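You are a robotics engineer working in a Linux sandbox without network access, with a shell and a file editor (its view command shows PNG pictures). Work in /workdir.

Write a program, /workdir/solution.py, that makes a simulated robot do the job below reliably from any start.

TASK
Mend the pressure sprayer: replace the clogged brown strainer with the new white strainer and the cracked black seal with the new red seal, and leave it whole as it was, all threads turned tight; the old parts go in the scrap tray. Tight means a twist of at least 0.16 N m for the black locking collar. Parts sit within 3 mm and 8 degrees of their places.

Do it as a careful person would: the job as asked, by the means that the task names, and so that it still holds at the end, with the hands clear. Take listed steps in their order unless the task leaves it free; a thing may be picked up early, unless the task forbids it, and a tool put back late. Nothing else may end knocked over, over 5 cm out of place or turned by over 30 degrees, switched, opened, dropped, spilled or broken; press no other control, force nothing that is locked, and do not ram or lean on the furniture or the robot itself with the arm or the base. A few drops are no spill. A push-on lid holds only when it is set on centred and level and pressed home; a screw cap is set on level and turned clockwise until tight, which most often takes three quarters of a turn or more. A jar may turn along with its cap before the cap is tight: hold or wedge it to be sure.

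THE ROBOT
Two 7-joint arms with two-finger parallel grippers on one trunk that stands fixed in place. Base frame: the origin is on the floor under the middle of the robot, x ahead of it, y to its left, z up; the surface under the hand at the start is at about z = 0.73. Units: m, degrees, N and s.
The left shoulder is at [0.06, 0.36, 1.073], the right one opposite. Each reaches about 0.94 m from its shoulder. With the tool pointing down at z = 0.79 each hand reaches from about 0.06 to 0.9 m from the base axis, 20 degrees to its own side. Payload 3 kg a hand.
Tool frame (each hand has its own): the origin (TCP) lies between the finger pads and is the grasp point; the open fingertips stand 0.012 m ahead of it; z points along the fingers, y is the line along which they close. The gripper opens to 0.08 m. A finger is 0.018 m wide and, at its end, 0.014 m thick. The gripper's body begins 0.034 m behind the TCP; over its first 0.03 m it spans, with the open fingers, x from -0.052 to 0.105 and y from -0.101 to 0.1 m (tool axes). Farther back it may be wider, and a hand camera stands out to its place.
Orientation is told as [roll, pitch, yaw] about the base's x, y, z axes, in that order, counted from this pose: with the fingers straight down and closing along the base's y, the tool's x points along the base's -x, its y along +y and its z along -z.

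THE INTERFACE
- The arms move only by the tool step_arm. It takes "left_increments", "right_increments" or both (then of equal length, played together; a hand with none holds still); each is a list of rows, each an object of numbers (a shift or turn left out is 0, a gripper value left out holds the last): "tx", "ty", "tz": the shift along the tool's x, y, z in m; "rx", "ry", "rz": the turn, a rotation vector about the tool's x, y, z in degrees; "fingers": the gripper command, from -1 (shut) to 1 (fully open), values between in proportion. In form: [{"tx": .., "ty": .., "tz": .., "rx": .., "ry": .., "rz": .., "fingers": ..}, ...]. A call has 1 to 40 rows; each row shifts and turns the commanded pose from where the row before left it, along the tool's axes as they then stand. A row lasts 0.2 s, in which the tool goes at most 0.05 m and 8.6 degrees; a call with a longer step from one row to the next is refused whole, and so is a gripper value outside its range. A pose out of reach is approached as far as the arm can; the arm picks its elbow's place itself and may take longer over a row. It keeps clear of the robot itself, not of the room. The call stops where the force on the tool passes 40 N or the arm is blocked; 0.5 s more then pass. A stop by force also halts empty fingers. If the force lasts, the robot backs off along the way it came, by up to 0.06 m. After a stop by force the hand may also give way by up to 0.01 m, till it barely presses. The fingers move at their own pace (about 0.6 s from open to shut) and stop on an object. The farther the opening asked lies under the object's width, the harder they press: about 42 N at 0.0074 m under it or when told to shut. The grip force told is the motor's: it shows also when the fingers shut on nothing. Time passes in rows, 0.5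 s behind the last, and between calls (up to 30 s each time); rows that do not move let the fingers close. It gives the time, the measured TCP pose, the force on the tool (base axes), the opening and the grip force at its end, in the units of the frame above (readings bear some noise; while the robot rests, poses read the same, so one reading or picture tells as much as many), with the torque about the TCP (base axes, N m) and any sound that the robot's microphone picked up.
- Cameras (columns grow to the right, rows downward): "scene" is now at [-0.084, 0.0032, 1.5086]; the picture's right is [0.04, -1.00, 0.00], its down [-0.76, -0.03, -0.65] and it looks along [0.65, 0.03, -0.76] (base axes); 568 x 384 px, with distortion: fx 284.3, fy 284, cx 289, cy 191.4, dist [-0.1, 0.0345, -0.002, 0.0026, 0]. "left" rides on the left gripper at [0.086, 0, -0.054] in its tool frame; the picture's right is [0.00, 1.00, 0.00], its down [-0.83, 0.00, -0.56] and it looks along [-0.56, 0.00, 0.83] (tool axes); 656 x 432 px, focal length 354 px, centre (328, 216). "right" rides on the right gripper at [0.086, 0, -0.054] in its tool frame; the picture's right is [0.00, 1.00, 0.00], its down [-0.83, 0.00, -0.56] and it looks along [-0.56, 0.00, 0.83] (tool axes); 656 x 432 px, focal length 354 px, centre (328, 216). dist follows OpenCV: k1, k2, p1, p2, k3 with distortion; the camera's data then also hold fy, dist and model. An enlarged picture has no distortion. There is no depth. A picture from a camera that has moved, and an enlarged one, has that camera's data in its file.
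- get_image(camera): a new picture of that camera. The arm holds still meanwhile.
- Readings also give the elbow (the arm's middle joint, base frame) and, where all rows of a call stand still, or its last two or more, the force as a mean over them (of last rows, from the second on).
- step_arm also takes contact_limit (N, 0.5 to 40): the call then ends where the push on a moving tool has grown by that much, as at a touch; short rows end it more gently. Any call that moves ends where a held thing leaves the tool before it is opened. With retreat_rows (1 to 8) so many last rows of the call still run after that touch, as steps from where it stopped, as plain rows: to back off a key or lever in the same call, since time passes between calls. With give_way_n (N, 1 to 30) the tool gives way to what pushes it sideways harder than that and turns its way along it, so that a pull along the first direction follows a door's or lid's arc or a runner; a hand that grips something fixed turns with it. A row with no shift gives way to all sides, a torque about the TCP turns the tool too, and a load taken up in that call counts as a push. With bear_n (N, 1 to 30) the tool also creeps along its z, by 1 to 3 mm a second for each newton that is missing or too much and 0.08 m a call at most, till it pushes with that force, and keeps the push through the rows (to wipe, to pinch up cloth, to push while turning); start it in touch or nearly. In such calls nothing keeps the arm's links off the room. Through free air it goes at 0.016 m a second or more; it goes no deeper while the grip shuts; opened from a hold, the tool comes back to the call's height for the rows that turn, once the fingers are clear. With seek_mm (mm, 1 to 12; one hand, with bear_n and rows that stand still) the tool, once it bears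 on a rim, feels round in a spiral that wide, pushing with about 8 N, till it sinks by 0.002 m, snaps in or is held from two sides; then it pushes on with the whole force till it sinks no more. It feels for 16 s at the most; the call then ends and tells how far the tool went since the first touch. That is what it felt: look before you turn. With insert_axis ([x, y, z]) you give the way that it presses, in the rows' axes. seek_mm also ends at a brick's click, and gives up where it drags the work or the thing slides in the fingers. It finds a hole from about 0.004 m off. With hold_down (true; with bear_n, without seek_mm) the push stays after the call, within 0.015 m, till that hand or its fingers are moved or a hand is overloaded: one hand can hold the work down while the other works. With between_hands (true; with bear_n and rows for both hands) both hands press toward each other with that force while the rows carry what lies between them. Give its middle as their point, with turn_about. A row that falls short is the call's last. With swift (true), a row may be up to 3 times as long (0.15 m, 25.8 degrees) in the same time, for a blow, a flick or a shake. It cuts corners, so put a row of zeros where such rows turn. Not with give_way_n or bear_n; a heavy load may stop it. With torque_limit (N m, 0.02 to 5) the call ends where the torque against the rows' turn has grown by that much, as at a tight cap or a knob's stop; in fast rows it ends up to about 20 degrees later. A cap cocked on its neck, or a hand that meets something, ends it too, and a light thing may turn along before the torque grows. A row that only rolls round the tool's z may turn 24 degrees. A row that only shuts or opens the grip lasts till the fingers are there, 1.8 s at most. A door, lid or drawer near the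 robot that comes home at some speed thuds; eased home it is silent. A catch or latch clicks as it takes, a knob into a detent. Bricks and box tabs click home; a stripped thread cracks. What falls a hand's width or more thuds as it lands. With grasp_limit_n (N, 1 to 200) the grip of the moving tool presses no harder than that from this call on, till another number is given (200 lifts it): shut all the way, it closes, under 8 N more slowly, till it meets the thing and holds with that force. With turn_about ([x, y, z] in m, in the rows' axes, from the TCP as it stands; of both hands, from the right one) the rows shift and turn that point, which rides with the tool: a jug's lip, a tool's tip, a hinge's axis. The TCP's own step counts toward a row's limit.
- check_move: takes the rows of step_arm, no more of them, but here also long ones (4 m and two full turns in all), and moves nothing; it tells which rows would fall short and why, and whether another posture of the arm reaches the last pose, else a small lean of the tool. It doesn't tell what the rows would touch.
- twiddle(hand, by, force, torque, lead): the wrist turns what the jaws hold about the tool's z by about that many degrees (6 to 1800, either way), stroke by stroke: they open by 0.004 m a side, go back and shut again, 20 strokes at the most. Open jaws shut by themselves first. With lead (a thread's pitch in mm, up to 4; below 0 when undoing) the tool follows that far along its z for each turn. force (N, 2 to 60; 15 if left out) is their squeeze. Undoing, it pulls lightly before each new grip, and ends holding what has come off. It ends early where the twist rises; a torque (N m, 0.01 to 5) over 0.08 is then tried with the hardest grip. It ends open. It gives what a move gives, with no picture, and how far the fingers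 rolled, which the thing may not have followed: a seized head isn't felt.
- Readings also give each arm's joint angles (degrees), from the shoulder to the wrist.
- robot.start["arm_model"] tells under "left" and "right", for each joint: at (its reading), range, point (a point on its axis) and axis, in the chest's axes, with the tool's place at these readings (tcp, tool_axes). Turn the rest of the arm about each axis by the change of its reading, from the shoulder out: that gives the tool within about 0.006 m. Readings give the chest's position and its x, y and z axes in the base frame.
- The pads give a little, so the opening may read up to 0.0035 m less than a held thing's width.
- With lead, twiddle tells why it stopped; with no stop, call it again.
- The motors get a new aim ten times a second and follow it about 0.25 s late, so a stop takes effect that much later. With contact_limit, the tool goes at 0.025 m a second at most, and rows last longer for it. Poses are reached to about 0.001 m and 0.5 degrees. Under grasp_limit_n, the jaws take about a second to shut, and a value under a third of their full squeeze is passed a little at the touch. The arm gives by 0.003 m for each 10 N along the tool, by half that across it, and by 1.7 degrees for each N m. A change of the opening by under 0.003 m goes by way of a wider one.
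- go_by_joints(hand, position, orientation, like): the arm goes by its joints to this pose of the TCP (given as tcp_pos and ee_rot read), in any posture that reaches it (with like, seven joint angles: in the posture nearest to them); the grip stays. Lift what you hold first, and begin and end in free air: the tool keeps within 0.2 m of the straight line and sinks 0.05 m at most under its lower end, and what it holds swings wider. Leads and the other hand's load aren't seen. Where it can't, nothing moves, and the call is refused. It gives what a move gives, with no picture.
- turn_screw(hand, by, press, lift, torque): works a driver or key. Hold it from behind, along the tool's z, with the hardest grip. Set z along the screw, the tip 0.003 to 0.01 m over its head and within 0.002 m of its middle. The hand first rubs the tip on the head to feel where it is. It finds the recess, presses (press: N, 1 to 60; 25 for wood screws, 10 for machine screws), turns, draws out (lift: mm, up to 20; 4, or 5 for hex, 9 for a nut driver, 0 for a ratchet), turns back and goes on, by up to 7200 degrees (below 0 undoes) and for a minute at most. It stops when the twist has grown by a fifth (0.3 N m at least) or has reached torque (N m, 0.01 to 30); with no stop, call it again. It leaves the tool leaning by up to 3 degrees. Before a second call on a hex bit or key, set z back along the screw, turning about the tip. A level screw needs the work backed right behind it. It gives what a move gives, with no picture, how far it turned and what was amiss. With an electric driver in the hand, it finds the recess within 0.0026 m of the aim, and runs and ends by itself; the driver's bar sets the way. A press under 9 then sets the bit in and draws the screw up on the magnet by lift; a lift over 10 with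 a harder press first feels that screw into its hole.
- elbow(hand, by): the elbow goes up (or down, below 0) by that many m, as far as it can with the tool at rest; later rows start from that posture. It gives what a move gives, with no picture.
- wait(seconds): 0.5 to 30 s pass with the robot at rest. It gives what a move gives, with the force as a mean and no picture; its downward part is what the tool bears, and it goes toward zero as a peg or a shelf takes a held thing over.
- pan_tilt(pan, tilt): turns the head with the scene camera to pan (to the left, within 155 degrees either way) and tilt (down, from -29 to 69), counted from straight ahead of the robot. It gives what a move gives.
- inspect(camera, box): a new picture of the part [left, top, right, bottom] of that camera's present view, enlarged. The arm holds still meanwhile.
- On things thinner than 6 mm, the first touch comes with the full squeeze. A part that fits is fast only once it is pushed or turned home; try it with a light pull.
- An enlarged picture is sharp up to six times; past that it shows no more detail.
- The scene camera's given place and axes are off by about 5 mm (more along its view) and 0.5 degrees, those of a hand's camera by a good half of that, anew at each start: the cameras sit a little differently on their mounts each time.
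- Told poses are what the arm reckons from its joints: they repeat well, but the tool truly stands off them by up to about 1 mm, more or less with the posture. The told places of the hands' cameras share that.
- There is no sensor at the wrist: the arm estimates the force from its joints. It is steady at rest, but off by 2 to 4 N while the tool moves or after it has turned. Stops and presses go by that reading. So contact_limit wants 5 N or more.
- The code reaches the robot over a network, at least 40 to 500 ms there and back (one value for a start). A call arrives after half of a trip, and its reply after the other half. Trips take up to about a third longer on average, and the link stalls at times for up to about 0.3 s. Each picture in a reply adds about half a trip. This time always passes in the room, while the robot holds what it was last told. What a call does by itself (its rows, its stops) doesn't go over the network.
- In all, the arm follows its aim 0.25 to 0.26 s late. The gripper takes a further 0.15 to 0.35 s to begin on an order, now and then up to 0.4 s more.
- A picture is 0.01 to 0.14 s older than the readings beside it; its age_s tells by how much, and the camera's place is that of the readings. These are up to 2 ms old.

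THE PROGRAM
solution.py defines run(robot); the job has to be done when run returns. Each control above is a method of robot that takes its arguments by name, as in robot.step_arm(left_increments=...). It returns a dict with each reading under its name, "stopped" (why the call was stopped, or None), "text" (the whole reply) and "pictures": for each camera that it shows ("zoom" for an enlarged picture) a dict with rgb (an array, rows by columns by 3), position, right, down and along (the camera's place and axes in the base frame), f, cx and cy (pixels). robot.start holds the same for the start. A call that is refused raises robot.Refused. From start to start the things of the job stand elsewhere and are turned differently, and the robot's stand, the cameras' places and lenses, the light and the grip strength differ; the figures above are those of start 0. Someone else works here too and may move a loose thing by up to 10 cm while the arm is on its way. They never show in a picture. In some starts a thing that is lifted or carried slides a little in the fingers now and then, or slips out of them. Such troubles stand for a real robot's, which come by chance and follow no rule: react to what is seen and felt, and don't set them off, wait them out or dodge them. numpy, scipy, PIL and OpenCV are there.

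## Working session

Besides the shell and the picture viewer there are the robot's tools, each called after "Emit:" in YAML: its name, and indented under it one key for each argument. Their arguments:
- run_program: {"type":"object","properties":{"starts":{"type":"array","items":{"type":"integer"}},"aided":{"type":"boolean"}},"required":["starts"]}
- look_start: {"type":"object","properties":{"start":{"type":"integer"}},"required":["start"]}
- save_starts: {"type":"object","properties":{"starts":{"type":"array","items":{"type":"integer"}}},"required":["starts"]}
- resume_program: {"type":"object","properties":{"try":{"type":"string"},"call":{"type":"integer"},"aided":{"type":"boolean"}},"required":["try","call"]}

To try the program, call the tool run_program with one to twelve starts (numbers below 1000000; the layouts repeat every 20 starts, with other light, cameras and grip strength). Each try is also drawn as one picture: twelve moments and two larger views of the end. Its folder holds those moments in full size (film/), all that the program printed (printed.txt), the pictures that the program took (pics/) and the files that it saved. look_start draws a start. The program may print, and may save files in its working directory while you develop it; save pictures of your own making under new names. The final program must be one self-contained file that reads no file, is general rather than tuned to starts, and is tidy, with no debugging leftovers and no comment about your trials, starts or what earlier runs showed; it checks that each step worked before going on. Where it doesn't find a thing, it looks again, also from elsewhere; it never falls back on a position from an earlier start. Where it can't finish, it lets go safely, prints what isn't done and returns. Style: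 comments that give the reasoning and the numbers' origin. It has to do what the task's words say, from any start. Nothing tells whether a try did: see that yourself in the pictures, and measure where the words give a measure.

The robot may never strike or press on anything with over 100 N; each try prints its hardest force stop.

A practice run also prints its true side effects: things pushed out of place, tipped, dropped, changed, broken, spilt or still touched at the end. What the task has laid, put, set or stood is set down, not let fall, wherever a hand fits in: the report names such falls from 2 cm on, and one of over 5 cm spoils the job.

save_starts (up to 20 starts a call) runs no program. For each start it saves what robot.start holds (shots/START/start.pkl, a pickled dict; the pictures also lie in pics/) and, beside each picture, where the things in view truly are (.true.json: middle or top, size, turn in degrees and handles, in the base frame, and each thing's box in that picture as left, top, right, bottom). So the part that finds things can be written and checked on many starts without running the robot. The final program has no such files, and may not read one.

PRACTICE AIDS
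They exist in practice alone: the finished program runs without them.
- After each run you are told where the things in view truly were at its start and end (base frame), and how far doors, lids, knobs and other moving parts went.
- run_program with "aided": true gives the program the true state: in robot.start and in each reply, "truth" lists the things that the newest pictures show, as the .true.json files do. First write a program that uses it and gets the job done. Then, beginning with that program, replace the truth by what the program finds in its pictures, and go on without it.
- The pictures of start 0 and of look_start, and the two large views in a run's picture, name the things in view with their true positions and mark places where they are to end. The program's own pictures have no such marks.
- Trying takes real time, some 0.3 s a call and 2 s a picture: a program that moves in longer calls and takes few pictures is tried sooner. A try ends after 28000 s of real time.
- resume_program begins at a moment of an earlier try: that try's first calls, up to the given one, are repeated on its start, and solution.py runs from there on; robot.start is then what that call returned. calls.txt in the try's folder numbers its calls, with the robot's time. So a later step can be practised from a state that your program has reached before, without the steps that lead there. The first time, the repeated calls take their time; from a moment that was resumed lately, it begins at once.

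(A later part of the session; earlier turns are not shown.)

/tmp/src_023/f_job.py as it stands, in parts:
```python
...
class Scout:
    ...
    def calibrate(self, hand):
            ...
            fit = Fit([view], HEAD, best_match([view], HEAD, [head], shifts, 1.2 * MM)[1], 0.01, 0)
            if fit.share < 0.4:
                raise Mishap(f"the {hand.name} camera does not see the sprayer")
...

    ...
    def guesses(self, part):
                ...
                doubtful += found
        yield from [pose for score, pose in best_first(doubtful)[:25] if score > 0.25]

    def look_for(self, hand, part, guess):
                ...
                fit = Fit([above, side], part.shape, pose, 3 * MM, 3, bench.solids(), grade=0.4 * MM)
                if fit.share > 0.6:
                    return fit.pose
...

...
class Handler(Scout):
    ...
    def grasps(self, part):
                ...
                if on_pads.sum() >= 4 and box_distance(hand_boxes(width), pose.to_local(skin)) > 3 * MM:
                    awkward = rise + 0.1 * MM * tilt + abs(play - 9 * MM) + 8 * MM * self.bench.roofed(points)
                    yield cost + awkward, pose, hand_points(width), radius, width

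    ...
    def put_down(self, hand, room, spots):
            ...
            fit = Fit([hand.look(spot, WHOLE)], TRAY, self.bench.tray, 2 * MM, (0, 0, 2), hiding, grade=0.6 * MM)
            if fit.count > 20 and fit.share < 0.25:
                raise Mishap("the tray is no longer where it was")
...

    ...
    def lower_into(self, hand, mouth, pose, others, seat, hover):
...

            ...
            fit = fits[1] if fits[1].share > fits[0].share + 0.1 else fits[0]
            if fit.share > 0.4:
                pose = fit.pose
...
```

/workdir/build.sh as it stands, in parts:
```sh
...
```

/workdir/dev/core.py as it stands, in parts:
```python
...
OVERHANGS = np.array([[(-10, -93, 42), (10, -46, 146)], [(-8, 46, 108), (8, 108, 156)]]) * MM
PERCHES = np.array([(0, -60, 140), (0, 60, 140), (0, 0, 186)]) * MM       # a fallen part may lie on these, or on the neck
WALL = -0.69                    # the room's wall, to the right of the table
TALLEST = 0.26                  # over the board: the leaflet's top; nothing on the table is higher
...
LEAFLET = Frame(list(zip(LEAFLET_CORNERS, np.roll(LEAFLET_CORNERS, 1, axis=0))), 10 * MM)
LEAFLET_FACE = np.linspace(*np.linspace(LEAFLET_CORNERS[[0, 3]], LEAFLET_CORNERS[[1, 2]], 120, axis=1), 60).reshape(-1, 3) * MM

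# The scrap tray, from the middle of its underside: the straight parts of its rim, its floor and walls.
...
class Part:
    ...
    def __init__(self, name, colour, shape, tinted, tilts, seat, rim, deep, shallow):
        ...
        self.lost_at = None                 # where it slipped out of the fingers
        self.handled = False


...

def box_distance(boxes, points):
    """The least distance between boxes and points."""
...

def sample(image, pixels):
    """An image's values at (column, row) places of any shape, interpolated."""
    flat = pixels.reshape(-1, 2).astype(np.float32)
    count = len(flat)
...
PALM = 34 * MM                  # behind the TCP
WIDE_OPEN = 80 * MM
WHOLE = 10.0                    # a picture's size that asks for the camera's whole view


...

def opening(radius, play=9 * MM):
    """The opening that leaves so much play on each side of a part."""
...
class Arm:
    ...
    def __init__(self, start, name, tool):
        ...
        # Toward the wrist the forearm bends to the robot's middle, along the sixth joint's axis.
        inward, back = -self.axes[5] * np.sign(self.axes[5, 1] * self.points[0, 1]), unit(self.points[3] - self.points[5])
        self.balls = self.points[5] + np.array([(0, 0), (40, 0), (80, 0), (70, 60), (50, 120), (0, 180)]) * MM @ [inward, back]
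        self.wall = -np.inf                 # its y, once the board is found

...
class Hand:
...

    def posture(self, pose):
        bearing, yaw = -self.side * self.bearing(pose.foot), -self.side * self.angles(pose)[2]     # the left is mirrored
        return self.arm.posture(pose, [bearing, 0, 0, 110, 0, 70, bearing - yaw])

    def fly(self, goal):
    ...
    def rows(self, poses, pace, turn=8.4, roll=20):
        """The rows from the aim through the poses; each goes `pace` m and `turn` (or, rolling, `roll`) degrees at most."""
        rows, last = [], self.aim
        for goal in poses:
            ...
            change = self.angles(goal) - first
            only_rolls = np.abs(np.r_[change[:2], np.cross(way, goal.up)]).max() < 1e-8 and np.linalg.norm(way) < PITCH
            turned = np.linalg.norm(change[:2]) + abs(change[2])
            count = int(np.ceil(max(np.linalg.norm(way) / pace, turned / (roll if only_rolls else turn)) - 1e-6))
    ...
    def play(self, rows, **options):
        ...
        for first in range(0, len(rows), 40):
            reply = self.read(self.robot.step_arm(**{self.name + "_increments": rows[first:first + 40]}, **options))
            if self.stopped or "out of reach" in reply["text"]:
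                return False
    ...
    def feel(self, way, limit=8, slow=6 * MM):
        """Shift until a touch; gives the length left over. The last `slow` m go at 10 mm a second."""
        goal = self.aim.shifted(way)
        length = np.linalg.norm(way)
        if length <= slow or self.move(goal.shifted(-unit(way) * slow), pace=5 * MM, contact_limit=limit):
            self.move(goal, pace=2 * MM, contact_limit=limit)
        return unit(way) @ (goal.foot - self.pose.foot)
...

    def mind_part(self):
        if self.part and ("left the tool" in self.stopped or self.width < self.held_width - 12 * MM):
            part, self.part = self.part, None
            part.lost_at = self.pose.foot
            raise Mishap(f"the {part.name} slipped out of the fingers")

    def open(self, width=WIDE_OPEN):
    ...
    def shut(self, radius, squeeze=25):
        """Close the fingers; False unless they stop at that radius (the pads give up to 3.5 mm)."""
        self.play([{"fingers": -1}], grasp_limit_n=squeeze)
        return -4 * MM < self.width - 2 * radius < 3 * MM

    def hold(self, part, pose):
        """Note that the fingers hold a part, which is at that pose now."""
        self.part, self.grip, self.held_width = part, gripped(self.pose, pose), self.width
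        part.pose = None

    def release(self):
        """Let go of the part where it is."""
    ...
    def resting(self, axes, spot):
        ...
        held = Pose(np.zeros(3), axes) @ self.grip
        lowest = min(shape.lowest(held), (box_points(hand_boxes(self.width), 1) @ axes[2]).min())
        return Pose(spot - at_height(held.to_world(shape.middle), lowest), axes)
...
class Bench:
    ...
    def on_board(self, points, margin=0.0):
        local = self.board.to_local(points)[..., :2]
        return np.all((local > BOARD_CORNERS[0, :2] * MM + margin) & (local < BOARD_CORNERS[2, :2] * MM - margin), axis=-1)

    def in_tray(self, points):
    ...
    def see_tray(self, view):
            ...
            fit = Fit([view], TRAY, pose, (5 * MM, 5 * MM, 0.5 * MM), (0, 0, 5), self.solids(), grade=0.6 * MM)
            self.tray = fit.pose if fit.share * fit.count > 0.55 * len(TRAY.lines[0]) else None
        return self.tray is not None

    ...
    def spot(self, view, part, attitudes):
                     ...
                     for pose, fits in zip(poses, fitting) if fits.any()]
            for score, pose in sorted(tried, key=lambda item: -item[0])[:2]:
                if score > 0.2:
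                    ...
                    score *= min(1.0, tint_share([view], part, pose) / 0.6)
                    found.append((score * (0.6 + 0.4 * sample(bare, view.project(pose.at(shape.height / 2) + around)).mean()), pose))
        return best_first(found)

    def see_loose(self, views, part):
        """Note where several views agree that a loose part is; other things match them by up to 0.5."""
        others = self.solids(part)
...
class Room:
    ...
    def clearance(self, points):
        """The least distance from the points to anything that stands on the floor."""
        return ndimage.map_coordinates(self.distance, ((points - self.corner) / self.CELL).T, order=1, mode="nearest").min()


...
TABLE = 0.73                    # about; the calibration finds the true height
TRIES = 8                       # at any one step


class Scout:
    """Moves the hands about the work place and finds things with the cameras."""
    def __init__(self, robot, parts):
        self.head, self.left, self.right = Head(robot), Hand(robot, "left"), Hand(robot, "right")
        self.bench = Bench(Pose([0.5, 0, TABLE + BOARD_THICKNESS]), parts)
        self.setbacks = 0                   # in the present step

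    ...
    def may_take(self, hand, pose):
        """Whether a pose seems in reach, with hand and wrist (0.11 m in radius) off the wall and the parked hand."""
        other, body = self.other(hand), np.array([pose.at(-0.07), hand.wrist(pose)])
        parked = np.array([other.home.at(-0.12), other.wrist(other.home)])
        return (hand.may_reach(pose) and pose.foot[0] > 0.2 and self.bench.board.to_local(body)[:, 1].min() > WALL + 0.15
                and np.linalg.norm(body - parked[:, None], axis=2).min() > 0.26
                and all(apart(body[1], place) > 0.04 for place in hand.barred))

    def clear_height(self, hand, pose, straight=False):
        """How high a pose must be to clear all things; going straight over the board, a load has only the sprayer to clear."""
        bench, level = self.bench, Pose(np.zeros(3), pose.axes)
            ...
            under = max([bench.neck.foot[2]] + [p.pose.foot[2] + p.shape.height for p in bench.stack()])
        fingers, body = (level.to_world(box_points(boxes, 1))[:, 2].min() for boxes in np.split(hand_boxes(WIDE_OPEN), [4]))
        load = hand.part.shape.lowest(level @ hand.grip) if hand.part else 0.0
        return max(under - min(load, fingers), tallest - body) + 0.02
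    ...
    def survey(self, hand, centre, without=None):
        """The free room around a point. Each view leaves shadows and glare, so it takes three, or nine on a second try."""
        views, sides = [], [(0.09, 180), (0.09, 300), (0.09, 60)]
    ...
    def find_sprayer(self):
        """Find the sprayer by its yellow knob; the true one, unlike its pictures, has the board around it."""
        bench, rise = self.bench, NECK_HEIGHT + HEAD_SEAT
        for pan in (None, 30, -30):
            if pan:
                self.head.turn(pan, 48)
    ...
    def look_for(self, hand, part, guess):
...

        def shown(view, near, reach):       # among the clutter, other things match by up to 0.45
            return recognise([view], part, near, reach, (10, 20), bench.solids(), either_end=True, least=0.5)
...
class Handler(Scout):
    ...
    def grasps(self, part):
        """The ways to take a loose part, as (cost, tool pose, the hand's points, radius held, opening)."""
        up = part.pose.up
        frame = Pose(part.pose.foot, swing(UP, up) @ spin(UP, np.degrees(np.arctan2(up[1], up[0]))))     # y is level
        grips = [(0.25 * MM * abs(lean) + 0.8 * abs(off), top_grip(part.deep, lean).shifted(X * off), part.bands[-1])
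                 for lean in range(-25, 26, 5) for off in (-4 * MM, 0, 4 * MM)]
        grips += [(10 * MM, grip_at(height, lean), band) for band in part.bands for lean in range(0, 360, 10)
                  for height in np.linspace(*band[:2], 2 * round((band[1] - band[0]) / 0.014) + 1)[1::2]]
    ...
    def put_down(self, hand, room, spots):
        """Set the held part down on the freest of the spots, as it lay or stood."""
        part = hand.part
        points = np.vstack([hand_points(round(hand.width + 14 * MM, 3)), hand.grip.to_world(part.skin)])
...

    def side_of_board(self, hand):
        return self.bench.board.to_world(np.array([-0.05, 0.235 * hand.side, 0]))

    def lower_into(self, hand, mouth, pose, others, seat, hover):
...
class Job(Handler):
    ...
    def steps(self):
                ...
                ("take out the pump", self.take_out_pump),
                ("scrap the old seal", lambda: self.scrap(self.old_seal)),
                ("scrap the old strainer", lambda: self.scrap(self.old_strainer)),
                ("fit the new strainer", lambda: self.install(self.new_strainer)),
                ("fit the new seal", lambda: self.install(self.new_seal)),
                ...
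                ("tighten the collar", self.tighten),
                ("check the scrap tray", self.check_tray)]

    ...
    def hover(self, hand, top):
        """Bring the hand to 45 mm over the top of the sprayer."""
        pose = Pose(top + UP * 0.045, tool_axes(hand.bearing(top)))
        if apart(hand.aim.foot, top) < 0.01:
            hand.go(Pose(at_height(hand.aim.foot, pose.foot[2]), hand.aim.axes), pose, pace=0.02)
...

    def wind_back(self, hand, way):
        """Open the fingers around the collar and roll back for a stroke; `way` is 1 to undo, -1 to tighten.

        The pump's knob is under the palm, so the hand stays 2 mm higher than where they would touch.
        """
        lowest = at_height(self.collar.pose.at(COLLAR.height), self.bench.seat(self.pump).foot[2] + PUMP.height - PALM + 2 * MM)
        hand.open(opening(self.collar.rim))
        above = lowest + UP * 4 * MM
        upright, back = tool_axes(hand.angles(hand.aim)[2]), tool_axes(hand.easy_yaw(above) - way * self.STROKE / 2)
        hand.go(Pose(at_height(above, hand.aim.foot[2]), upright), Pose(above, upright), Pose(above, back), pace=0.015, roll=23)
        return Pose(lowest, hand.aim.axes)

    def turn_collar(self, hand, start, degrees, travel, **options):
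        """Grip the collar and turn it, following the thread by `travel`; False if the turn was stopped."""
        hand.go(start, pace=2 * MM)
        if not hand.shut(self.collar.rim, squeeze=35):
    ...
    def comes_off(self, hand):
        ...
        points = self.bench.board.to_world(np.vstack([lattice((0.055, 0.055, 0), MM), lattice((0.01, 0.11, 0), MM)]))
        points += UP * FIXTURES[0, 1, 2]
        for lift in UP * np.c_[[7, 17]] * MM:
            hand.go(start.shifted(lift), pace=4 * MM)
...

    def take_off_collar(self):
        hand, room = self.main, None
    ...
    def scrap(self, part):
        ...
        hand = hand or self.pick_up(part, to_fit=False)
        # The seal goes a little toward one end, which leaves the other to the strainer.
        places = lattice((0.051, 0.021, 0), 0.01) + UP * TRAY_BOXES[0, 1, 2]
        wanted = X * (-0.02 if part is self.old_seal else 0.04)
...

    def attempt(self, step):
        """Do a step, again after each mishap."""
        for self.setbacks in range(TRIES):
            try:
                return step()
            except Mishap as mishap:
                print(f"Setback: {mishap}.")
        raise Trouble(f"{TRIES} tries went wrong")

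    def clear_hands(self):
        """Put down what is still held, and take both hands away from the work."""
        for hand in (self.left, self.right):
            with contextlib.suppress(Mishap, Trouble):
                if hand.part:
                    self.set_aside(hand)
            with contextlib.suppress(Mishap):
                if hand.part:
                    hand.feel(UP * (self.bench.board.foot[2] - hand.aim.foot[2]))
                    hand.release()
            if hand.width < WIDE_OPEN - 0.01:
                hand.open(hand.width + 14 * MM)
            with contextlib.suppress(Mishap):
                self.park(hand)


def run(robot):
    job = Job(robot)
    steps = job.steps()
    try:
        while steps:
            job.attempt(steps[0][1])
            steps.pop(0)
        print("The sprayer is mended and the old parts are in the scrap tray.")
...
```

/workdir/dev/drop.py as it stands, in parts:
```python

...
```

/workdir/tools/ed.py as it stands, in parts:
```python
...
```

```bash
cd /workdir/tools && python3 - <<'EOF'
from ed import *
# ---- shapes
sub(B,'''PERCHES = np.array([(0, -60, 140), (0, 60, 140), (0, 0, 186)]) * MM       # a fallen part may lie on these, or on the neck
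''','''# A fallen part may come to lie on the handle, the wand or the neck.
PERCHES = np.array([(0, -60, 140), (0, 60, 140), (0, 0, 186)]) * MM
''')
sub(B,'''LEAFLET_FACE = np.linspace(*np.linspace(LEAFLET_CORNERS[[0, 3]], LEAFLET_CORNERS[[1, 2]], 120, axis=1), 60).reshape(-1, 3) * MM
''','''LEAFLET_EDGES = np.linspace(LEAFLET_CORNERS[[0, 3]], LEAFLET_CORNERS[[1, 2]], 120, axis=1)      # lower and upper
LEAFLET_FACE = np.linspace(*LEAFLET_EDGES, 60).reshape(-1, 3) * MM
''')
sub(B,'''        self.handled = False
''','''        self.taken = False                  # whether a hand has had it
        self.brought = False                # whether a hand has set out to fit it
''')
sub(F,'.handled','.brought',0)
# ---- hands
sub(D,'''        inward, back = -self.axes[5] * np.sign(self.axes[5, 1] * self.points[0, 1]), unit(self.points[3] - self.points[5])
        self.balls = self.points[5] + np.array([(0, 0), (40, 0), (80, 0), (70, 60), (50, 120), (0, 180)]) * MM @ [inward, back]
''','''        inward = -self.axes[5] * np.sign(self.axes[5, 1] * self.points[0, 1])
        bend = np.array([(0, 0), (40, 0), (80, 0), (70, 60), (50, 120), (0, 180)]) * MM
        self.balls = self.points[5] + bend @ [inward, unit(self.points[3] - self.points[5])]
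''')
sub(D,'''        """The rows from the aim through the poses; each goes `pace` m and `turn` (or, rolling, `roll`) degrees at most."""
''','''        """The rows from the aim through the poses, each of `pace` m and `turn` (rolling: `roll`) degrees at most."""
''')
sub(D,'''            only_rolls = np.abs(np.r_[change[:2], np.cross(way, goal.up)]).max() < 1e-8 and np.linalg.norm(way) < PITCH
''','''            only_rolls = np.allclose(np.r_[change[:2], np.cross(way, goal.up)], 0) and np.linalg.norm(way) < PITCH
''')
sub(D,'''            reply = self.read(self.robot.step_arm(**{self.name + "_increments": rows[first:first + 40]}, **options))
            if self.stopped''','''            increments = {self.name + "_increments": rows[first:first + 40]}
            try:
                reply = self.read(self.robot.step_arm(**increments, **options))
            except self.robot.Refused as refusal:
                raise Mishap(f"a move of the {self.name} hand was refused") from refusal
            if self.stopped''')
sub(D,'''    def mind_part(self):
        if self.part''','''    def mind_part(self):
        """Notice a slip. The fingers then open, as they may have closed on something else."""
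        if self.part''')
sub(D,'''            part.lost_at = self.pose.foot
''','''            part.lost_at = self.pose.foot
            self.open(self.held_width + 6 * MM)
''')
sub(D,'''        part.pose = None

    def release''','''        part.pose, part.taken = None, True

    def release''')
# ---- bench
sub(E,'''        local = self.board.to_local(points)[..., :2]
        return np.all((local > BOARD_CORNERS[0, :2] * MM + margin) & (local < BOARD_CORNERS[2, :2] * MM - margin), axis=-1)
''','''        local, (low, high) = self.board.to_local(points)[..., :2], BOARD_CORNERS[::2, :2] * MM
        return np.all((local > low + margin) & (local < high - margin), axis=-1)
''')
sub(E,'''                    found.append((score * (0.6 + 0.4 * sample(bare, view.project(pose.at(shape.height / 2) + around)).mean()), pose))
''','''                    score *= 0.6 + 0.4 * sample(bare, view.project(pose.at(shape.height / 2) + around)).mean()
                    found.append((score, pose))
''')
sub(E,'''sorted(tried, key=lambda item: -item[0])[:2]''','''best_first(tried)[:2]''')
sub(E,'''        """Note where several views agree that a loose part is; other things match them by up to 0.5."""''',
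'''        """Note where several views agree that a loose part is, with more than half of its edges."""''')
sub(E,'''        return ndimage.map_coordinates(self.distance, ((points - self.corner) / self.CELL).T, order=1, mode="nearest").min()
''','''        cells = (points - self.corner).T / self.CELL
        return ndimage.map_coordinates(self.distance, cells, order=1, mode="nearest").min()
''')
# ---- job
sub(F,'''        self.bench = Bench(Pose([0.5, 0, TABLE + BOARD_THICKNESS]), parts)
''','''        self.bench = Bench(Pose(UP * (TABLE + BOARD_THICKNESS)), parts)     # as yet only its height is known
''')
sub(F,'''        """Whether a pose seems in reach, with hand and wrist (0.11 m in radius) off the wall and the parked hand."""''',
'''        """Whether a pose seems in reach, with the hand (0.11 m in radius) off trunk, wall and parked hand."""''')
sub(F,'''        return (hand.may_reach(pose) and pose.foot[0] > 0.2 and self.bench.board.to_local(body)[:, 1].min() > WALL + 0.15
''','''        return (hand.may_reach(pose) and pose.foot[0] > 0.2
                and self.bench.board.to_local(body)[:, 1].min() > WALL + 0.15
''')
sub(F,'''        """How high a pose must be to clear all things; going straight over the board, a load has only the sprayer to clear."""''',
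'''        """How high a pose must be to clear all things; over the board a load has only the sprayer to clear."""''')
sub(F,'''        fingers, body = (level.to_world(box_points(boxes, 1))[:, 2].min() for boxes in np.split(hand_boxes(WIDE_OPEN), [4]))
''','''        fingers, body = (lowest_corner(boxes, pose.axes) for boxes in np.split(hand_boxes(WIDE_OPEN), [4]))
''')
sub(D,'''(box_points(hand_boxes(self.width), 1) @ axes[2]).min())''','''lowest_corner(hand_boxes(self.width), axes))''')
sub(B,'''def box_distance(''','''def lowest_corner(boxes, axes):
    """The height of the lowest corner of boxes that are given in the axes."""
    return np.minimum(boxes[:, 0] * axes[2], boxes[:, 1] * axes[2]).sum(axis=1).min()


def box_distance(''')
sub(F,'''        """The free room around a point. Each view leaves shadows and glare, so it takes three, or nine on a second try."""''',
'''        """The free room around a point. Each view leaves shadows and glare, so it takes three; nine after a setback."""''')
sub(F,'''# among the clutter, other things match by up to 0.45''','''# in clutter some edges match by chance, so more is asked''')
sub(F,'''        """Bring the hand to 45 mm over the top of the sprayer."""
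        pose = Pose(top + UP * 0.045, tool_axes(hand.bearing(top)))
''','''        """Bring the hand to 45 mm over the top of the sprayer; after each setback it looks from another side."""
        pose = Pose(top + UP * 0.045, tool_axes(hand.bearing(top) - 30 * hand.side * (self.setbacks % 4)))
''')
sub(F,'''                ("scrap the old seal", lambda: self.scrap(self.old_seal)),
                ("scrap the old strainer", lambda: self.scrap(self.old_strainer)),
''','''                ("take out the old seal", lambda: self.take_out(self.old_seal)),
                ("take out the old strainer", lambda: self.take_out(self.old_strainer)),
''')
sub(F,'''("check the scrap tray", self.check_tray)''','''("see both old parts into the scrap tray", self.check_tray)''')
cut(F,'''    def take_off_collar(self):''','''        # The seal goes a little''','''    def has_come_off(self, part, rise=0.0):
        """Whether a part is off the tank already, as after a slip; it is then looked for when it is needed."""
        if self.see_on_tank(self.main, part, rise):
            return False
        if not part.taken:
            raise Mishap(f"the {part.name} is not seen on the tank")
        return True

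    def take_off_collar(self):
        hand, room = self.main, None
        if not hand.part:
            if self.has_come_off(self.collar, THREAD / 2):
                return
            room = self.survey(hand, self.side_of_board(hand))
            self.travel(hand, Pose(self.collar.pose.at(0.09), tool_axes(hand.bearing(self.collar.pose.foot))))
            self.unscrew(hand)
            hand.go(hand.aim.shifted(UP * 0.06), pace=0.012)        # straight up off the pump
        self.set_aside(hand, room)

    def take_out_pump(self):
        hand = self.main
        if not hand.part:
            if self.has_come_off(self.pump):
                return
            self.lift_off(hand, self.pump)
        self.lower_into(hand, STAND, self.bench.stand, [], self.bench.stand.foot[2], 0.025)

    def take_out(self, part):
        """Scrap an old part. If it falls where it cannot be had, the sprayer is mended first, which makes room."""
        astray = part.taken and not self.holder(part) and part not in self.bench.stack()
        if not astray or self.setbacks < TRIES // 2:
            self.scrap(part)

    def scrap(self, part):
        """Take an old part off the tank, or from where it has fallen, and set it down in the tray."""
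        bench, hand = self.bench, self.holder(part)
        self.find_tray()
        room = self.survey(hand or self.main, bench.tray.foot)
        may_be_on_tank = part in bench.stack() or not (part.pose or self.new_strainer.brought)
        if not hand and may_be_on_tank and self.see_on_tank(self.main, part):
            hand = self.main
            self.lift_off(hand, part)
        hand = hand or self.pick_up(part, to_fit=False)
''')
cut(F,'''    def wind_back(self, hand, way):''','''    def turn_collar(''','''    def wind_back(self, hand, way):
        """Open the fingers around the collar and roll back for a stroke; `way` is 1 to undo, -1 to tighten.

        Gives the lowest pose for the grip: the pump's knob is under the palm, which stays 2 mm over it.
        """
        knob = self.bench.seat(self.pump).at(PUMP.height)
        lowest = at_height(self.collar.pose.at(COLLAR.height), knob[2] - PALM + 2 * MM)
        above = lowest + UP * 4 * MM
        upright, back = tool_axes(hand.angles(hand.aim)[2]), tool_axes(hand.easy_yaw(above) - way * self.STROKE / 2)
        hand.open(opening(self.collar.rim))
        hand.go(Pose(at_height(above, hand.aim.foot[2]), upright), Pose(above, upright), Pose(above, back),
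                pace=0.015, roll=23)
        return Pose(lowest, hand.aim.axes)

''')
cut(F,'''    def attempt(self, step):''',None,'''    def attempt(self, step):
        """Do a step, again after each mishap."""
        self.setbacks = 0
        while self.setbacks < TRIES:
            try:
                return step()
            except Mishap as mishap:
                print(f"Setback: {mishap}.")
                self.setbacks += 1
        raise Trouble(f"{TRIES} tries went wrong")

    def clear_hands(self):
        """Set down what is still held, on a free place or else right under it, and take the hands away."""
        for hand in (self.left, self.right):
            if hand.part:
                with contextlib.suppress(Mishap, Trouble):
                    self.set_aside(hand)
            if hand.part:
                hand.feel(UP * (self.bench.board.foot[2] - hand.aim.foot[2]))
                hand.release()
            else:
                hand.open(hand.width + 6 * MM)      # the fingers may still be on the collar
            self.park(hand)


def run(robot):
    job = Job(robot)
    steps = job.steps()
    try:
        while steps:
            job.attempt(steps[0][1])
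            steps.pop(0)
        print("The sprayer is mended and the old parts are in the scrap tray.")
    except (Trouble, robot.Refused) as trouble:
        print(f"Stopped: {trouble}. Not done: {', '.join(name for name, _ in steps)}.")
    try:
        job.attempt(job.clear_hands)
    except (Trouble, robot.Refused):
        print("Not done: the hands are not clear of the work.")
''')
EOF
cd ..; sed -i 's/part.handled/part.brought/' dev/drop.py; awk 'length>120{print FILENAME":"FNR": "$0}' src/*.py
```

```text
src/d_hands.py:209:         bearing, yaw = -self.side * self.bearing(pose.foot), -self.side * self.angles(pose)[2]     # the left is mirrored
src/f_job.py:287:         openings = [(9 * MM, 0), (4 * MM, 0)] + [(0.55 * MM * abs(a), a) for a in (-40, -20, 20, 40) if abs(up[2]) < 0.5]
src/f_job.py:673:             degrees = np.clip(needed + 130, 90, self.STROKE)        # 130 to spare: the height is good to a third of a turn
src/f_job.py:776:         """Whether a part was seen in its place; a seal that rides on its spigot stands 2 mm high and leans 4 degrees."""
```

```bash
cd /workdir/tools && python3 - <<'EOF'
from ed import *
sub(D,'''    def posture(self, pose):
        bearing, yaw = -self.side * self.bearing(pose.foot), -self.side * self.angles(pose)[2]     # the left is mirrored
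''','''    def posture(self, pose):
        """The joints for a pose, sought from those of a hand that points down; the left arm's are mirrored."""
        bearing, yaw = -self.side * self.bearing(pose.foot), -self.side * self.angles(pose)[2]
''')
sub(F,'''        openings = [(9 * MM, 0), (4 * MM, 0)] + [(0.55 * MM * abs(a), a) for a in (-40, -20, 20, 40) if abs(up[2]) < 0.5]
''','''        openings = [(PLAY, 0), (4 * MM, 0)] + [(0.55 * MM * abs(a), a) for a in (-40, -20, 20, 40) if abs(up[2]) < 0.5]
''')
sub(F,'abs(play - 9 * MM)','abs(play - PLAY)')
sub(D,'def opening(radius, play=9 * MM):','def opening(radius, play=PLAY):')
sub(D,'''WIDE_OPEN = 80 * MM
''','''WIDE_OPEN = 80 * MM
PLAY = 9 * MM                   # of each open finger beside a part: three times the error of a look from afar
''')
sub(F,'''            degrees = np.clip(needed + 130, 90, self.STROKE)        # 130 to spare: the height is good to a third of a turn
''','''            degrees = np.clip(needed + 130, 90, self.STROKE)        # the height is good to a third of a turn
''')
sub(F,'''        """Whether a part was seen in its place; a seal that rides on its spigot stands 2 mm high and leans 4 degrees."""''',
'''        """Whether a part was seen in its place. Stricter than the task: a seal on its spigot is only 2 mm high."""''')
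# named levels of evidence
sub(C,'''

def sample(image''','''
# Levels for the share of a shape's edges that a picture shows. Shade and glare take some from a true find.
CHANCE = 0.25                   # other things' edges supply about so many
FOUND = 0.4                     # enough where the thing is expected
SURE = 0.6                      # enough where it may be anywhere


def sample(image''')
sub(F,'fit.share < 0.4','fit.share < FOUND',2); sub(F,'fit.share > 0.4','fit.share > FOUND'); sub(D,'fit.share > 0.4','fit.share > FOUND')
sub(F,'.share < 0.25','.share < CHANCE',2); sub(F,'fit.share > 0.6','fit.share > SURE'); sub(E,'fit.share > 0.6','fit.share > SURE')
sub(F,'if score > 0.25]','if score > CHANCE]')
EOF
cd ..; ./build.sh; grep -nE '[^A-Za-z_0-9.][0-9]*\.[0-9]+' src/f_job.py | grep -v '#' | cut -c1-135 | sed 's/:  */: /'
```

```text
22: """Whether a pose seems in reach, with the hand (0.11 m in radius) off trunk, wall and parked hand."""
23: other, body = self.other(hand), np.array([pose.at(-0.07), hand.wrist(pose)])
24: parked = np.array([other.home.at(-0.12), other.wrist(other.home)])
25: return (hand.may_reach(pose) and pose.foot[0] > 0.2
26: and self.bench.board.to_local(body)[:, 1].min() > WALL + 0.15
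27: and np.linalg.norm(body - parked[:, None], axis=2).min() > 0.26
28: and all(apart(body[1], place) > 0.04 for place in hand.barred))
34: if straight and bench.on_board(pose.foot, -0.04):
37: load = hand.part.shape.lowest(level @ hand.grip) if hand.part else 0.0
38: return max(under - min(load, fingers), tallest - body) + 0.02
54: hand.go(risen, above, goal, pace=0.025)
61: if np.linalg.norm(hand.aim.foot - hand.home.foot) > 0.02:
69: """Aim the hand's camera at a point from 0.45 m over the board, as near to `aside` of it as the arm gets."""
70: place = at_height(point + aside, self.bench.board.foot[2] + 0.45)
71: for short in np.arange(0, 1, 0.1):
72: eye = place + short * at_height(hand.shoulder + [0.42, -0.2 * hand.side, 0] - place, 0)
84: views, sides = [], [(0.09, 180), (0.09, 300), (0.09, 60)]
85: for distance, side in sides + [(0.25, side) for side in range(90, 450, 60) if self.setbacks]:
100: view = self.head.look(self.head.whole.on_plane(self.head.whole.centre, TABLE)[0], 1.0)
103: for knob in view.on_plane(middles[1:][sizes[1:, 4] > 10], bench.board.foot[2] + rise + 0.068):
105: score, head = best_match([view], HEAD, [guess], lattice((0.02, 0.02, 0), 2 * MM), 2 * MM)
110: close = self.head.look(head.to_world(HEAD.middle), 0.2)
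112: if score > 0.35:
129: for turn, lean, place in ((0, 0, (0.05, 0, -0.17)), (0, 0, (0, 0, -0.075)),
130: (180, 0, (0, 0, -0.075)), (60, -38, (0, 0, -0.095))):
134: view = hand.look(middle, 0.11 if sights else 0.16)
135: reach = 0.014 if sights else 0.04
136: shifts = lattice((reach, reach, 0.01), 2 * MM) @ view.camera.axes.T
137: fit = Fit([view], HEAD, best_match([view], HEAD, [head], shifts, 1.2 * MM)[1], 0.01, 0)
176: halves = [bench.board.to_world(np.array([x, y, 0])) for x in (-0.05, 0.05) for y in (-0.18, 0.18)]
179: if bench.see_tray(hand.look(place, 0.3 if bench.tray else 0.45)):
191: for camera, x, y in ([(self.head, 0.05, y) for y in (-0.25, 0.25)]
192: + [(None, x, y) for x in (0.13, -0.1) for y in (-0.05, -0.35, 0.25)]):
197: view = camera.look(place, 0.46)
205: yield from [pose for score, pose in found[:3] if score > 0.5]
217: return recognise([view], part, near, reach, (10, 20), bench.solids(), either_end=True, least=0.5)
220: above = hand.look(middle, 0.24)
221: seen = shown(above, guess, (0.02, 0.02, 0))
227: aside = 0.24 * unit(np.cross(UP, middle - bench.neck.foot))
231: side = hand.look(middle, 0.15)
232: pose = shown(side, seen, (6 * MM, 6 * MM, 0.012))
236: fit = Fit([above, side], part.shape, pose, 3 * MM, 3, bench.solids(), grade=0.4 * MM)
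246: if all(np.linalg.norm(middle - place) > 0.03 for place in tried):
271: cost += MM * (0.01 * hand.twist(pose) + max(self.setbacks - 1, 0) * chance.random())
280: grips = [(0.25 * MM * abs(lean) + 0.8 * abs(off), top_grip(part.deep, lean).shifted(X * off), part.bands[-1])
283: for height in np.linspace(*band[:2], 2 * round((band[1] - band[0]) / 0.014) + 1)[1::2]]
285: grips = [g for g in grips if box_distance(hand_boxes(2 * g[2][2] + 4 * MM), g[1].to_local(fine)) > 1.5 * MM]
287: openings = [(PLAY, 0), (4 * MM, 0)] + [(0.55 * MM * abs(a), a) for a in (-40, -20, 20, 40) if abs(up[2]) < 0.5]
295: rise = max(0.0, (self.bench.floor(points) - points[:, 2]).max() + 2 * MM)
301: awkward = rise + 0.1 * MM * tilt + abs(play - PLAY) + 8 * MM * self.bench.roofed(points)
309: for length, way in itertools.product((0.045, 0.08, 0.12), ways):
313: for shift in np.arange(length, 0, -0.01)[:, None] * way):
323: takes = [(min(box_distance(boxes, take.to_local(points)), 0.01), take) for take in takes]
326: return max(angle(pose.up, [0.2, -hand.side, -1]) / 55, hand.twist(pose) / 140)
329: place = np.array([max(self.bench.neck.foot[0] - 0.08, 0.5), 0.02, self.bench.board.foot[2] + TALLEST + 0.1])
369: hand.go(Pose(pose.foot + way, hand.aim.axes), pace=0.025)
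377: hand.go(pose.shifted(way * 0.045), pace=0.015)
378: close = hand.look(planned.to_world(part.shape.middle), part.shape.height + 0.07)
388: hand.go(pose.shifted(way * 0.04))
389: if hand.feel(-way * 0.04, slow=0) > 4 * MM or not hand.shut(radius):
398: ready = take.shifted(-take.up * 0.1)
406: taker.go(take.shifted(-take.up * 0.04))
408: view = taker.look(planned.to_world(part.shape.middle), part.shape.height + 0.06)
411: seen = recognise([view], part, planned, [0.01] * 3, (8, 16)) or planned
413: taker.go(take.shifted(-take.up * 0.03))
414: taken = taker.feel(take.up * 0.03, slow=0) < 4 * MM and taker.shut(part.rim)
421: free.go(free.aim.shifted(-free.aim.up * 0.08))
428: view = hand.look(held.at(0.6 * shape.height - 0.015), 0.095 + 0.3 * shape.height)
446: fit = Fit([hand.look(spot, WHOLE)], TRAY, self.bench.tray, 2 * MM, (0, 0, 2), hiding, grade=0.6 * MM)
449: hand.go(hand.resting(hand.aim.axes, spot + UP * 0.03))
450: if hand.feel(-UP * 0.032, limit=7) > 8 * MM:
451: hand.go(hand.aim.shifted(UP * 0.02))
454: hand.go(hand.aim.shifted(UP * 0.04), pace=0.015)
459: spots = middle + lattice((0.15, 0.09, 0), 0.02)
460: spots = spots[self.bench.on_board(spots, 0.045) & ~self.bench.in_tray(spots)]
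461: self.put_down(hand, room or self.survey(hand, middle), [(0.02 * apart(s, middle), s) for s in spots])
464: return self.bench.board.to_world(np.array([-0.05, 0.235 * hand.side, 0]))
478: _, found = best_match([view], mouth, [pose], lattice((6 * MM, 6 * MM, 0), MM), 0.7 * MM, hiding)
479: fits = [Fit([view], mouth, guess, (MM, MM, 0.3 * MM), 0, hiding) for guess in (pose, found)]
480: fit = fits[1] if fits[1].share > fits[0].share + 0.1 else fits[0]
488: hand.go(start.shifted(UP * hover), pace=0.015)
496: The play is about as small as the servos' error, 0.5 mm. Where the part catches, it is
501: for nudge in [0 * X] + [0.8 * MM * spin(UP, side) @ X for side in (0, 120, 240, 60, 180, 300)]:
562: pose = Pose(top + UP * 0.045, tool_axes(hand.bearing(top) - 30 * hand.side * (self.setbacks % 4)))
563: if apart(hand.aim.foot, top) < 0.01:
564: hand.go(Pose(at_height(hand.aim.foot, pose.foot[2]), hand.aim.axes), pose, pace=0.02)
568: def see_on_tank(self, hand, part, rise=0.0):
574: view = hand.look(top - UP * 0.015, 0.11)
580: proper = Fit([view], part.shape, guess, (MM, MM, 0.2 * MM), 0, others)
581: if proper.score + proper.share > free.score + free.share - 0.18:
600: hand.go(pose.shifted(UP * 0.03))
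601: if hand.feel(-UP * 0.03, slow=0) > 3 * MM or not hand.shut(part.rim):
606: hand.go(pose.shifted(UP * (under.foot[2] + shape.height + 0.025 - (pose @ hand.grip).foot[2])), pace=0.012)
616: view = hand.look(part.pose.at(0.025), 0.11)
618: _, guess = best_match([view], COLLAR, [guess], lattice((2 * MM, 2 * MM, 5 * MM), MM), 0.7 * MM, others)
636: pace=0.015, roll=23)
654: points = self.bench.board.to_world(np.vstack([lattice((0.055, 0.055, 0), MM), lattice((0.01, 0.11, 0), MM)]))
679: self.turn_collar(hand, self.wind_back(hand, -1).shifted(UP * MM), -60, -PITCH / 6, torque_limit=1.0)
684: def has_come_off(self, part, rise=0.0):
698: self.travel(hand, Pose(self.collar.pose.at(0.09), tool_axes(hand.bearing(self.collar.pose.foot))))
709: self.lower_into(hand, STAND, self.bench.stand, [], self.bench.stand.foot[2], 0.025)
728: places = lattice((0.051, 0.021, 0), 0.01) + UP * TRAY_BOXES[0, 1, 2]
729: wanted = X * (-0.02 if part is self.old_seal else 0.04)
730: self.put_down(hand, room, [(0.05 * apart(place, wanted), bench.tray.to_world(place)) for place in places])
739: view = self.main.look(part.pose.to_world(part.shape.middle), 0.16)
752: hand, rise = self.holder(part), THREAD if part is self.collar else 0.0
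770: hover = 0.045 if part is self.collar else 0.025
778: return np.hypot(*miss[:2]) < 3 * MM and miss[2] < 1.5 * MM and angle(part.pose.up, UP) < 2.5
791: if tight and rise < 1.2 * MM:
```

```bash
cd /workdir; ls runs/023_start60 runs/023_start60/film
```

```text
runs/023_start60:
calls.txt
film
film.png
log.txt
pics
printed.txt
rec.pkl
solution.py
track.npy

runs/023_start60/film:
00_0s.png
01_22s.png
02_51s.png
03_90s.png
04_116s.png
05_145s.png
06_191s.png
07_242s.png
08_302s.png
09_376s.png
10_488s.png
11_596s.png
```

View /workdir/runs/023_start60/film.png

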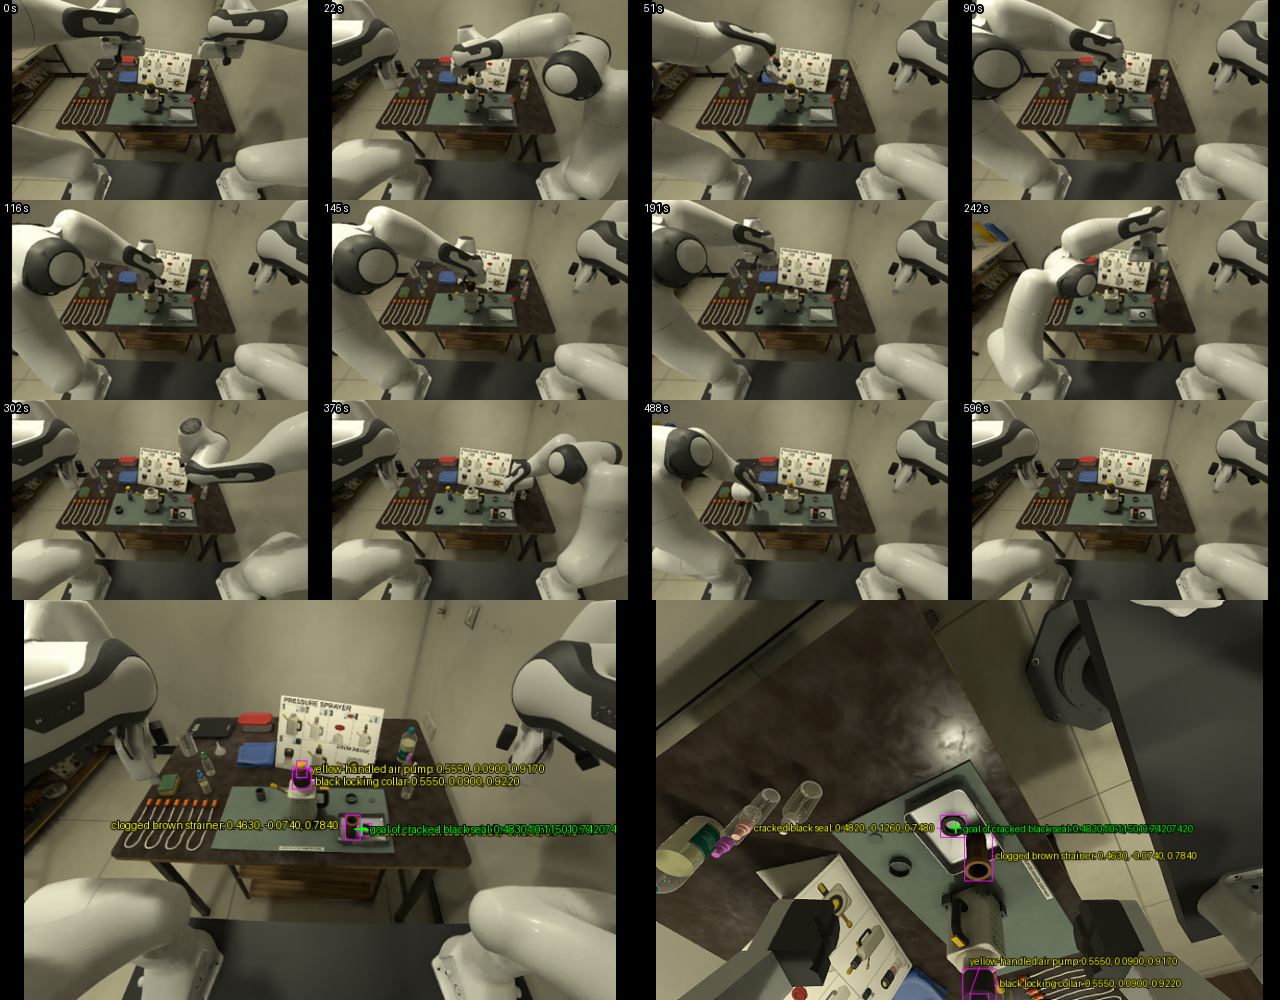

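```bash
cd /workdir/tools && python3 - <<'EOF'
from ed import *
sub(F,'''TRIES = 8                       # at any one step
''','''TRIES = 8                       # at any one step
STANDOFF = 0.045                # from so far off a grasp the camera sees the part past the fingers
CARRY, CREEP = 0.025, 0.012     # m a row: with a load, and close beside things
''')
sub(F,'pace=0.025','pace=CARRY',0); sub(F,'pace=0.012','pace=CREEP',0); sub(F,'pace=0.015','pace=CREEP',0); sub(F,'pose, pace=0.02)','pose, pace=CARRY)')
sub(F,'itertools.product((0.045, 0.08, 0.12), ways)','itertools.product((STANDOFF, 0.08, 0.12), ways)')
sub(F,'way * 0.045','way * STANDOFF'); sub(F,'top + UP * 0.045','top + UP * STANDOFF')
sub(F,'"""Bring the hand to 45 mm over the top of the sprayer;','"""Bring the hand over the top of the sprayer;')
sub(F,'''        place = at_height(point + aside, self.bench.board.foot[2] + 0.45)
        for short in np.arange(0, 1, 0.1):
            eye = place + short * at_height(hand.shoulder + [0.42, -0.2 * hand.side, 0] - place, 0)
''','''        place = at_height(point + aside, self.bench.board.foot[2] + 0.45)
        easy = at_height(hand.shoulder + [0.42, -0.2 * hand.side, 0], place[2])     # at half the arm's reach
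        for eye in np.linspace(place, easy, 10, endpoint=False):
''')
sub(F,'''        bench, rise = self.bench, NECK_HEIGHT + HEAD_SEAT
''','''        bench, rise = self.bench, NECK_HEIGHT + HEAD_SEAT
        knob_height = bench.board.foot[2] + rise + HEAD.height - 9 * MM         # of its middle
''')
sub(F,'bench.board.foot[2] + rise + 0.068','knob_height')
sub(F,'''            reach = 0.014 if sights else 0.04
''','''            reach = 0.014 if sights else 0.04       # over twice the error of this camera, or of the scene camera
''')
sub(F,'''        """The ways to take a loose part, as (cost, tool pose, the hand's points, radius held, opening)."""
''','''        """The ways to take a loose part, as (cost, tool pose, the hand's points, radius held, opening).

        The cost is the clearance that it takes to make up for a grip that is not plain, upright and centred.
        Past 58 degrees of tilt the hand's body would be on the table before the fingers.
        """
''')
sub(F,'''        """Set the held part down on the freest of the spots, as it lay or stood."""
''','''        """Set the held part down on the freest of the spots (cost, place), as it lay or stood."""
''')
sub(F,'''        if hand.feel(-UP * 0.032, limit=7) > 8 * MM:
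''','''        if hand.feel(-UP * 0.032, limit=7) > 8 * MM:        # aimed 2 mm deep, so that it does touch
''')
sub(F,'''    def side_of_board(self, hand):
''','''    def side_of_board(self, hand):
        """A place on the board where a hand clears both the tank's wand and the pump's tube."""
''')
sub(F,'''        # The seal goes a little toward one end, which leaves the other to the strainer.
''','''        # The places keep a flange 7 mm off the walls. The seal goes toward one end, the strainer to the other.
''')
sub(F,'''        points += UP * FIXTURES[0, 1, 2]
''','''        points += UP * FIXTURES[0, 1, 2]        # the tank's shoulder, with the tops of handle and wand
''')
sub(D,'''        """Shift until a touch; gives the length left over. The last `slow` m go at 10 mm a second."""
''','''        """Shift until a touch; gives the length left over. The last `slow` m go at 10 mm a second.

        The limit in N is about twice the error of the force reading on the move.
        """
''')
sub(D,'''        """Close the fingers; False unless they stop at that radius (the pads give up to 3.5 mm)."""
''','''        """Close the fingers; False unless they stop at that radius (the pads give up to 3.5 mm).

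        The squeeze in N spares the thin plastic, and still holds against the push of a touch.
        """
''')
sub(E,'''            self.tray = fit.pose if fit.share * fit.count > 0.55 * len(TRAY.lines[0]) else None
''','''            if fit.share * fit.count > 0.55 * len(TRAY.lines[0]):       # over half of the whole rim
                self.tray = fit.pose
''')
EOF
cd ..; ./mk dev/drop.py; awk 'length>120{print FILENAME":"FNR": "$0}' src/*.py; python3 - <<'EOF'
import ast,re,collections
s=open('/workdir/dev/core.py').read(); t=ast.parse(s)
names=collections.Counter(re.findall(r'[A-Za-z_]\w*',s))
for n in ast.walk(t):
    if isinstance(n,(ast.FunctionDef,ast.ClassDef)) and names[n.name]<2 and not n.name.startswith('__'): print('unused def',n.name)
    if isinstance(n,ast.Name) and isinstance(n.ctx,ast.Store) and names[n.id]<2: print('unused',n.id)
    if isinstance(n,ast.Attribute) and isinstance(n.ctx,ast.Store) and names[n.attr]<2: print('unused attr',n.attr)
    if isinstance(n,ast.FunctionDef):
        st={x.id for x in ast.walk(n) if isinstance(x,ast.Name) and isinstance(x.ctx,ast.Store)}|{a.arg for a in n.args.args}; ld={x.id for x in ast.walk(n) if isinstance(x,ast.Name) and isinstance(x.ctx,ast.Load)}
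        u=[x for x in st-ld if x not in('_','self','_eye')]
        if u: print(n.name,u)
EOF
```

```text
2084 /workdir/solution.py
```

```bash
cd /workdir; sed -i 's/DROP_P=0.4; TRIES=5/DROP_P=0.4; TRIES=6/' dev/drop.py; ./mk dev/drop.py
```

```text
2084 /workdir/solution.py
```

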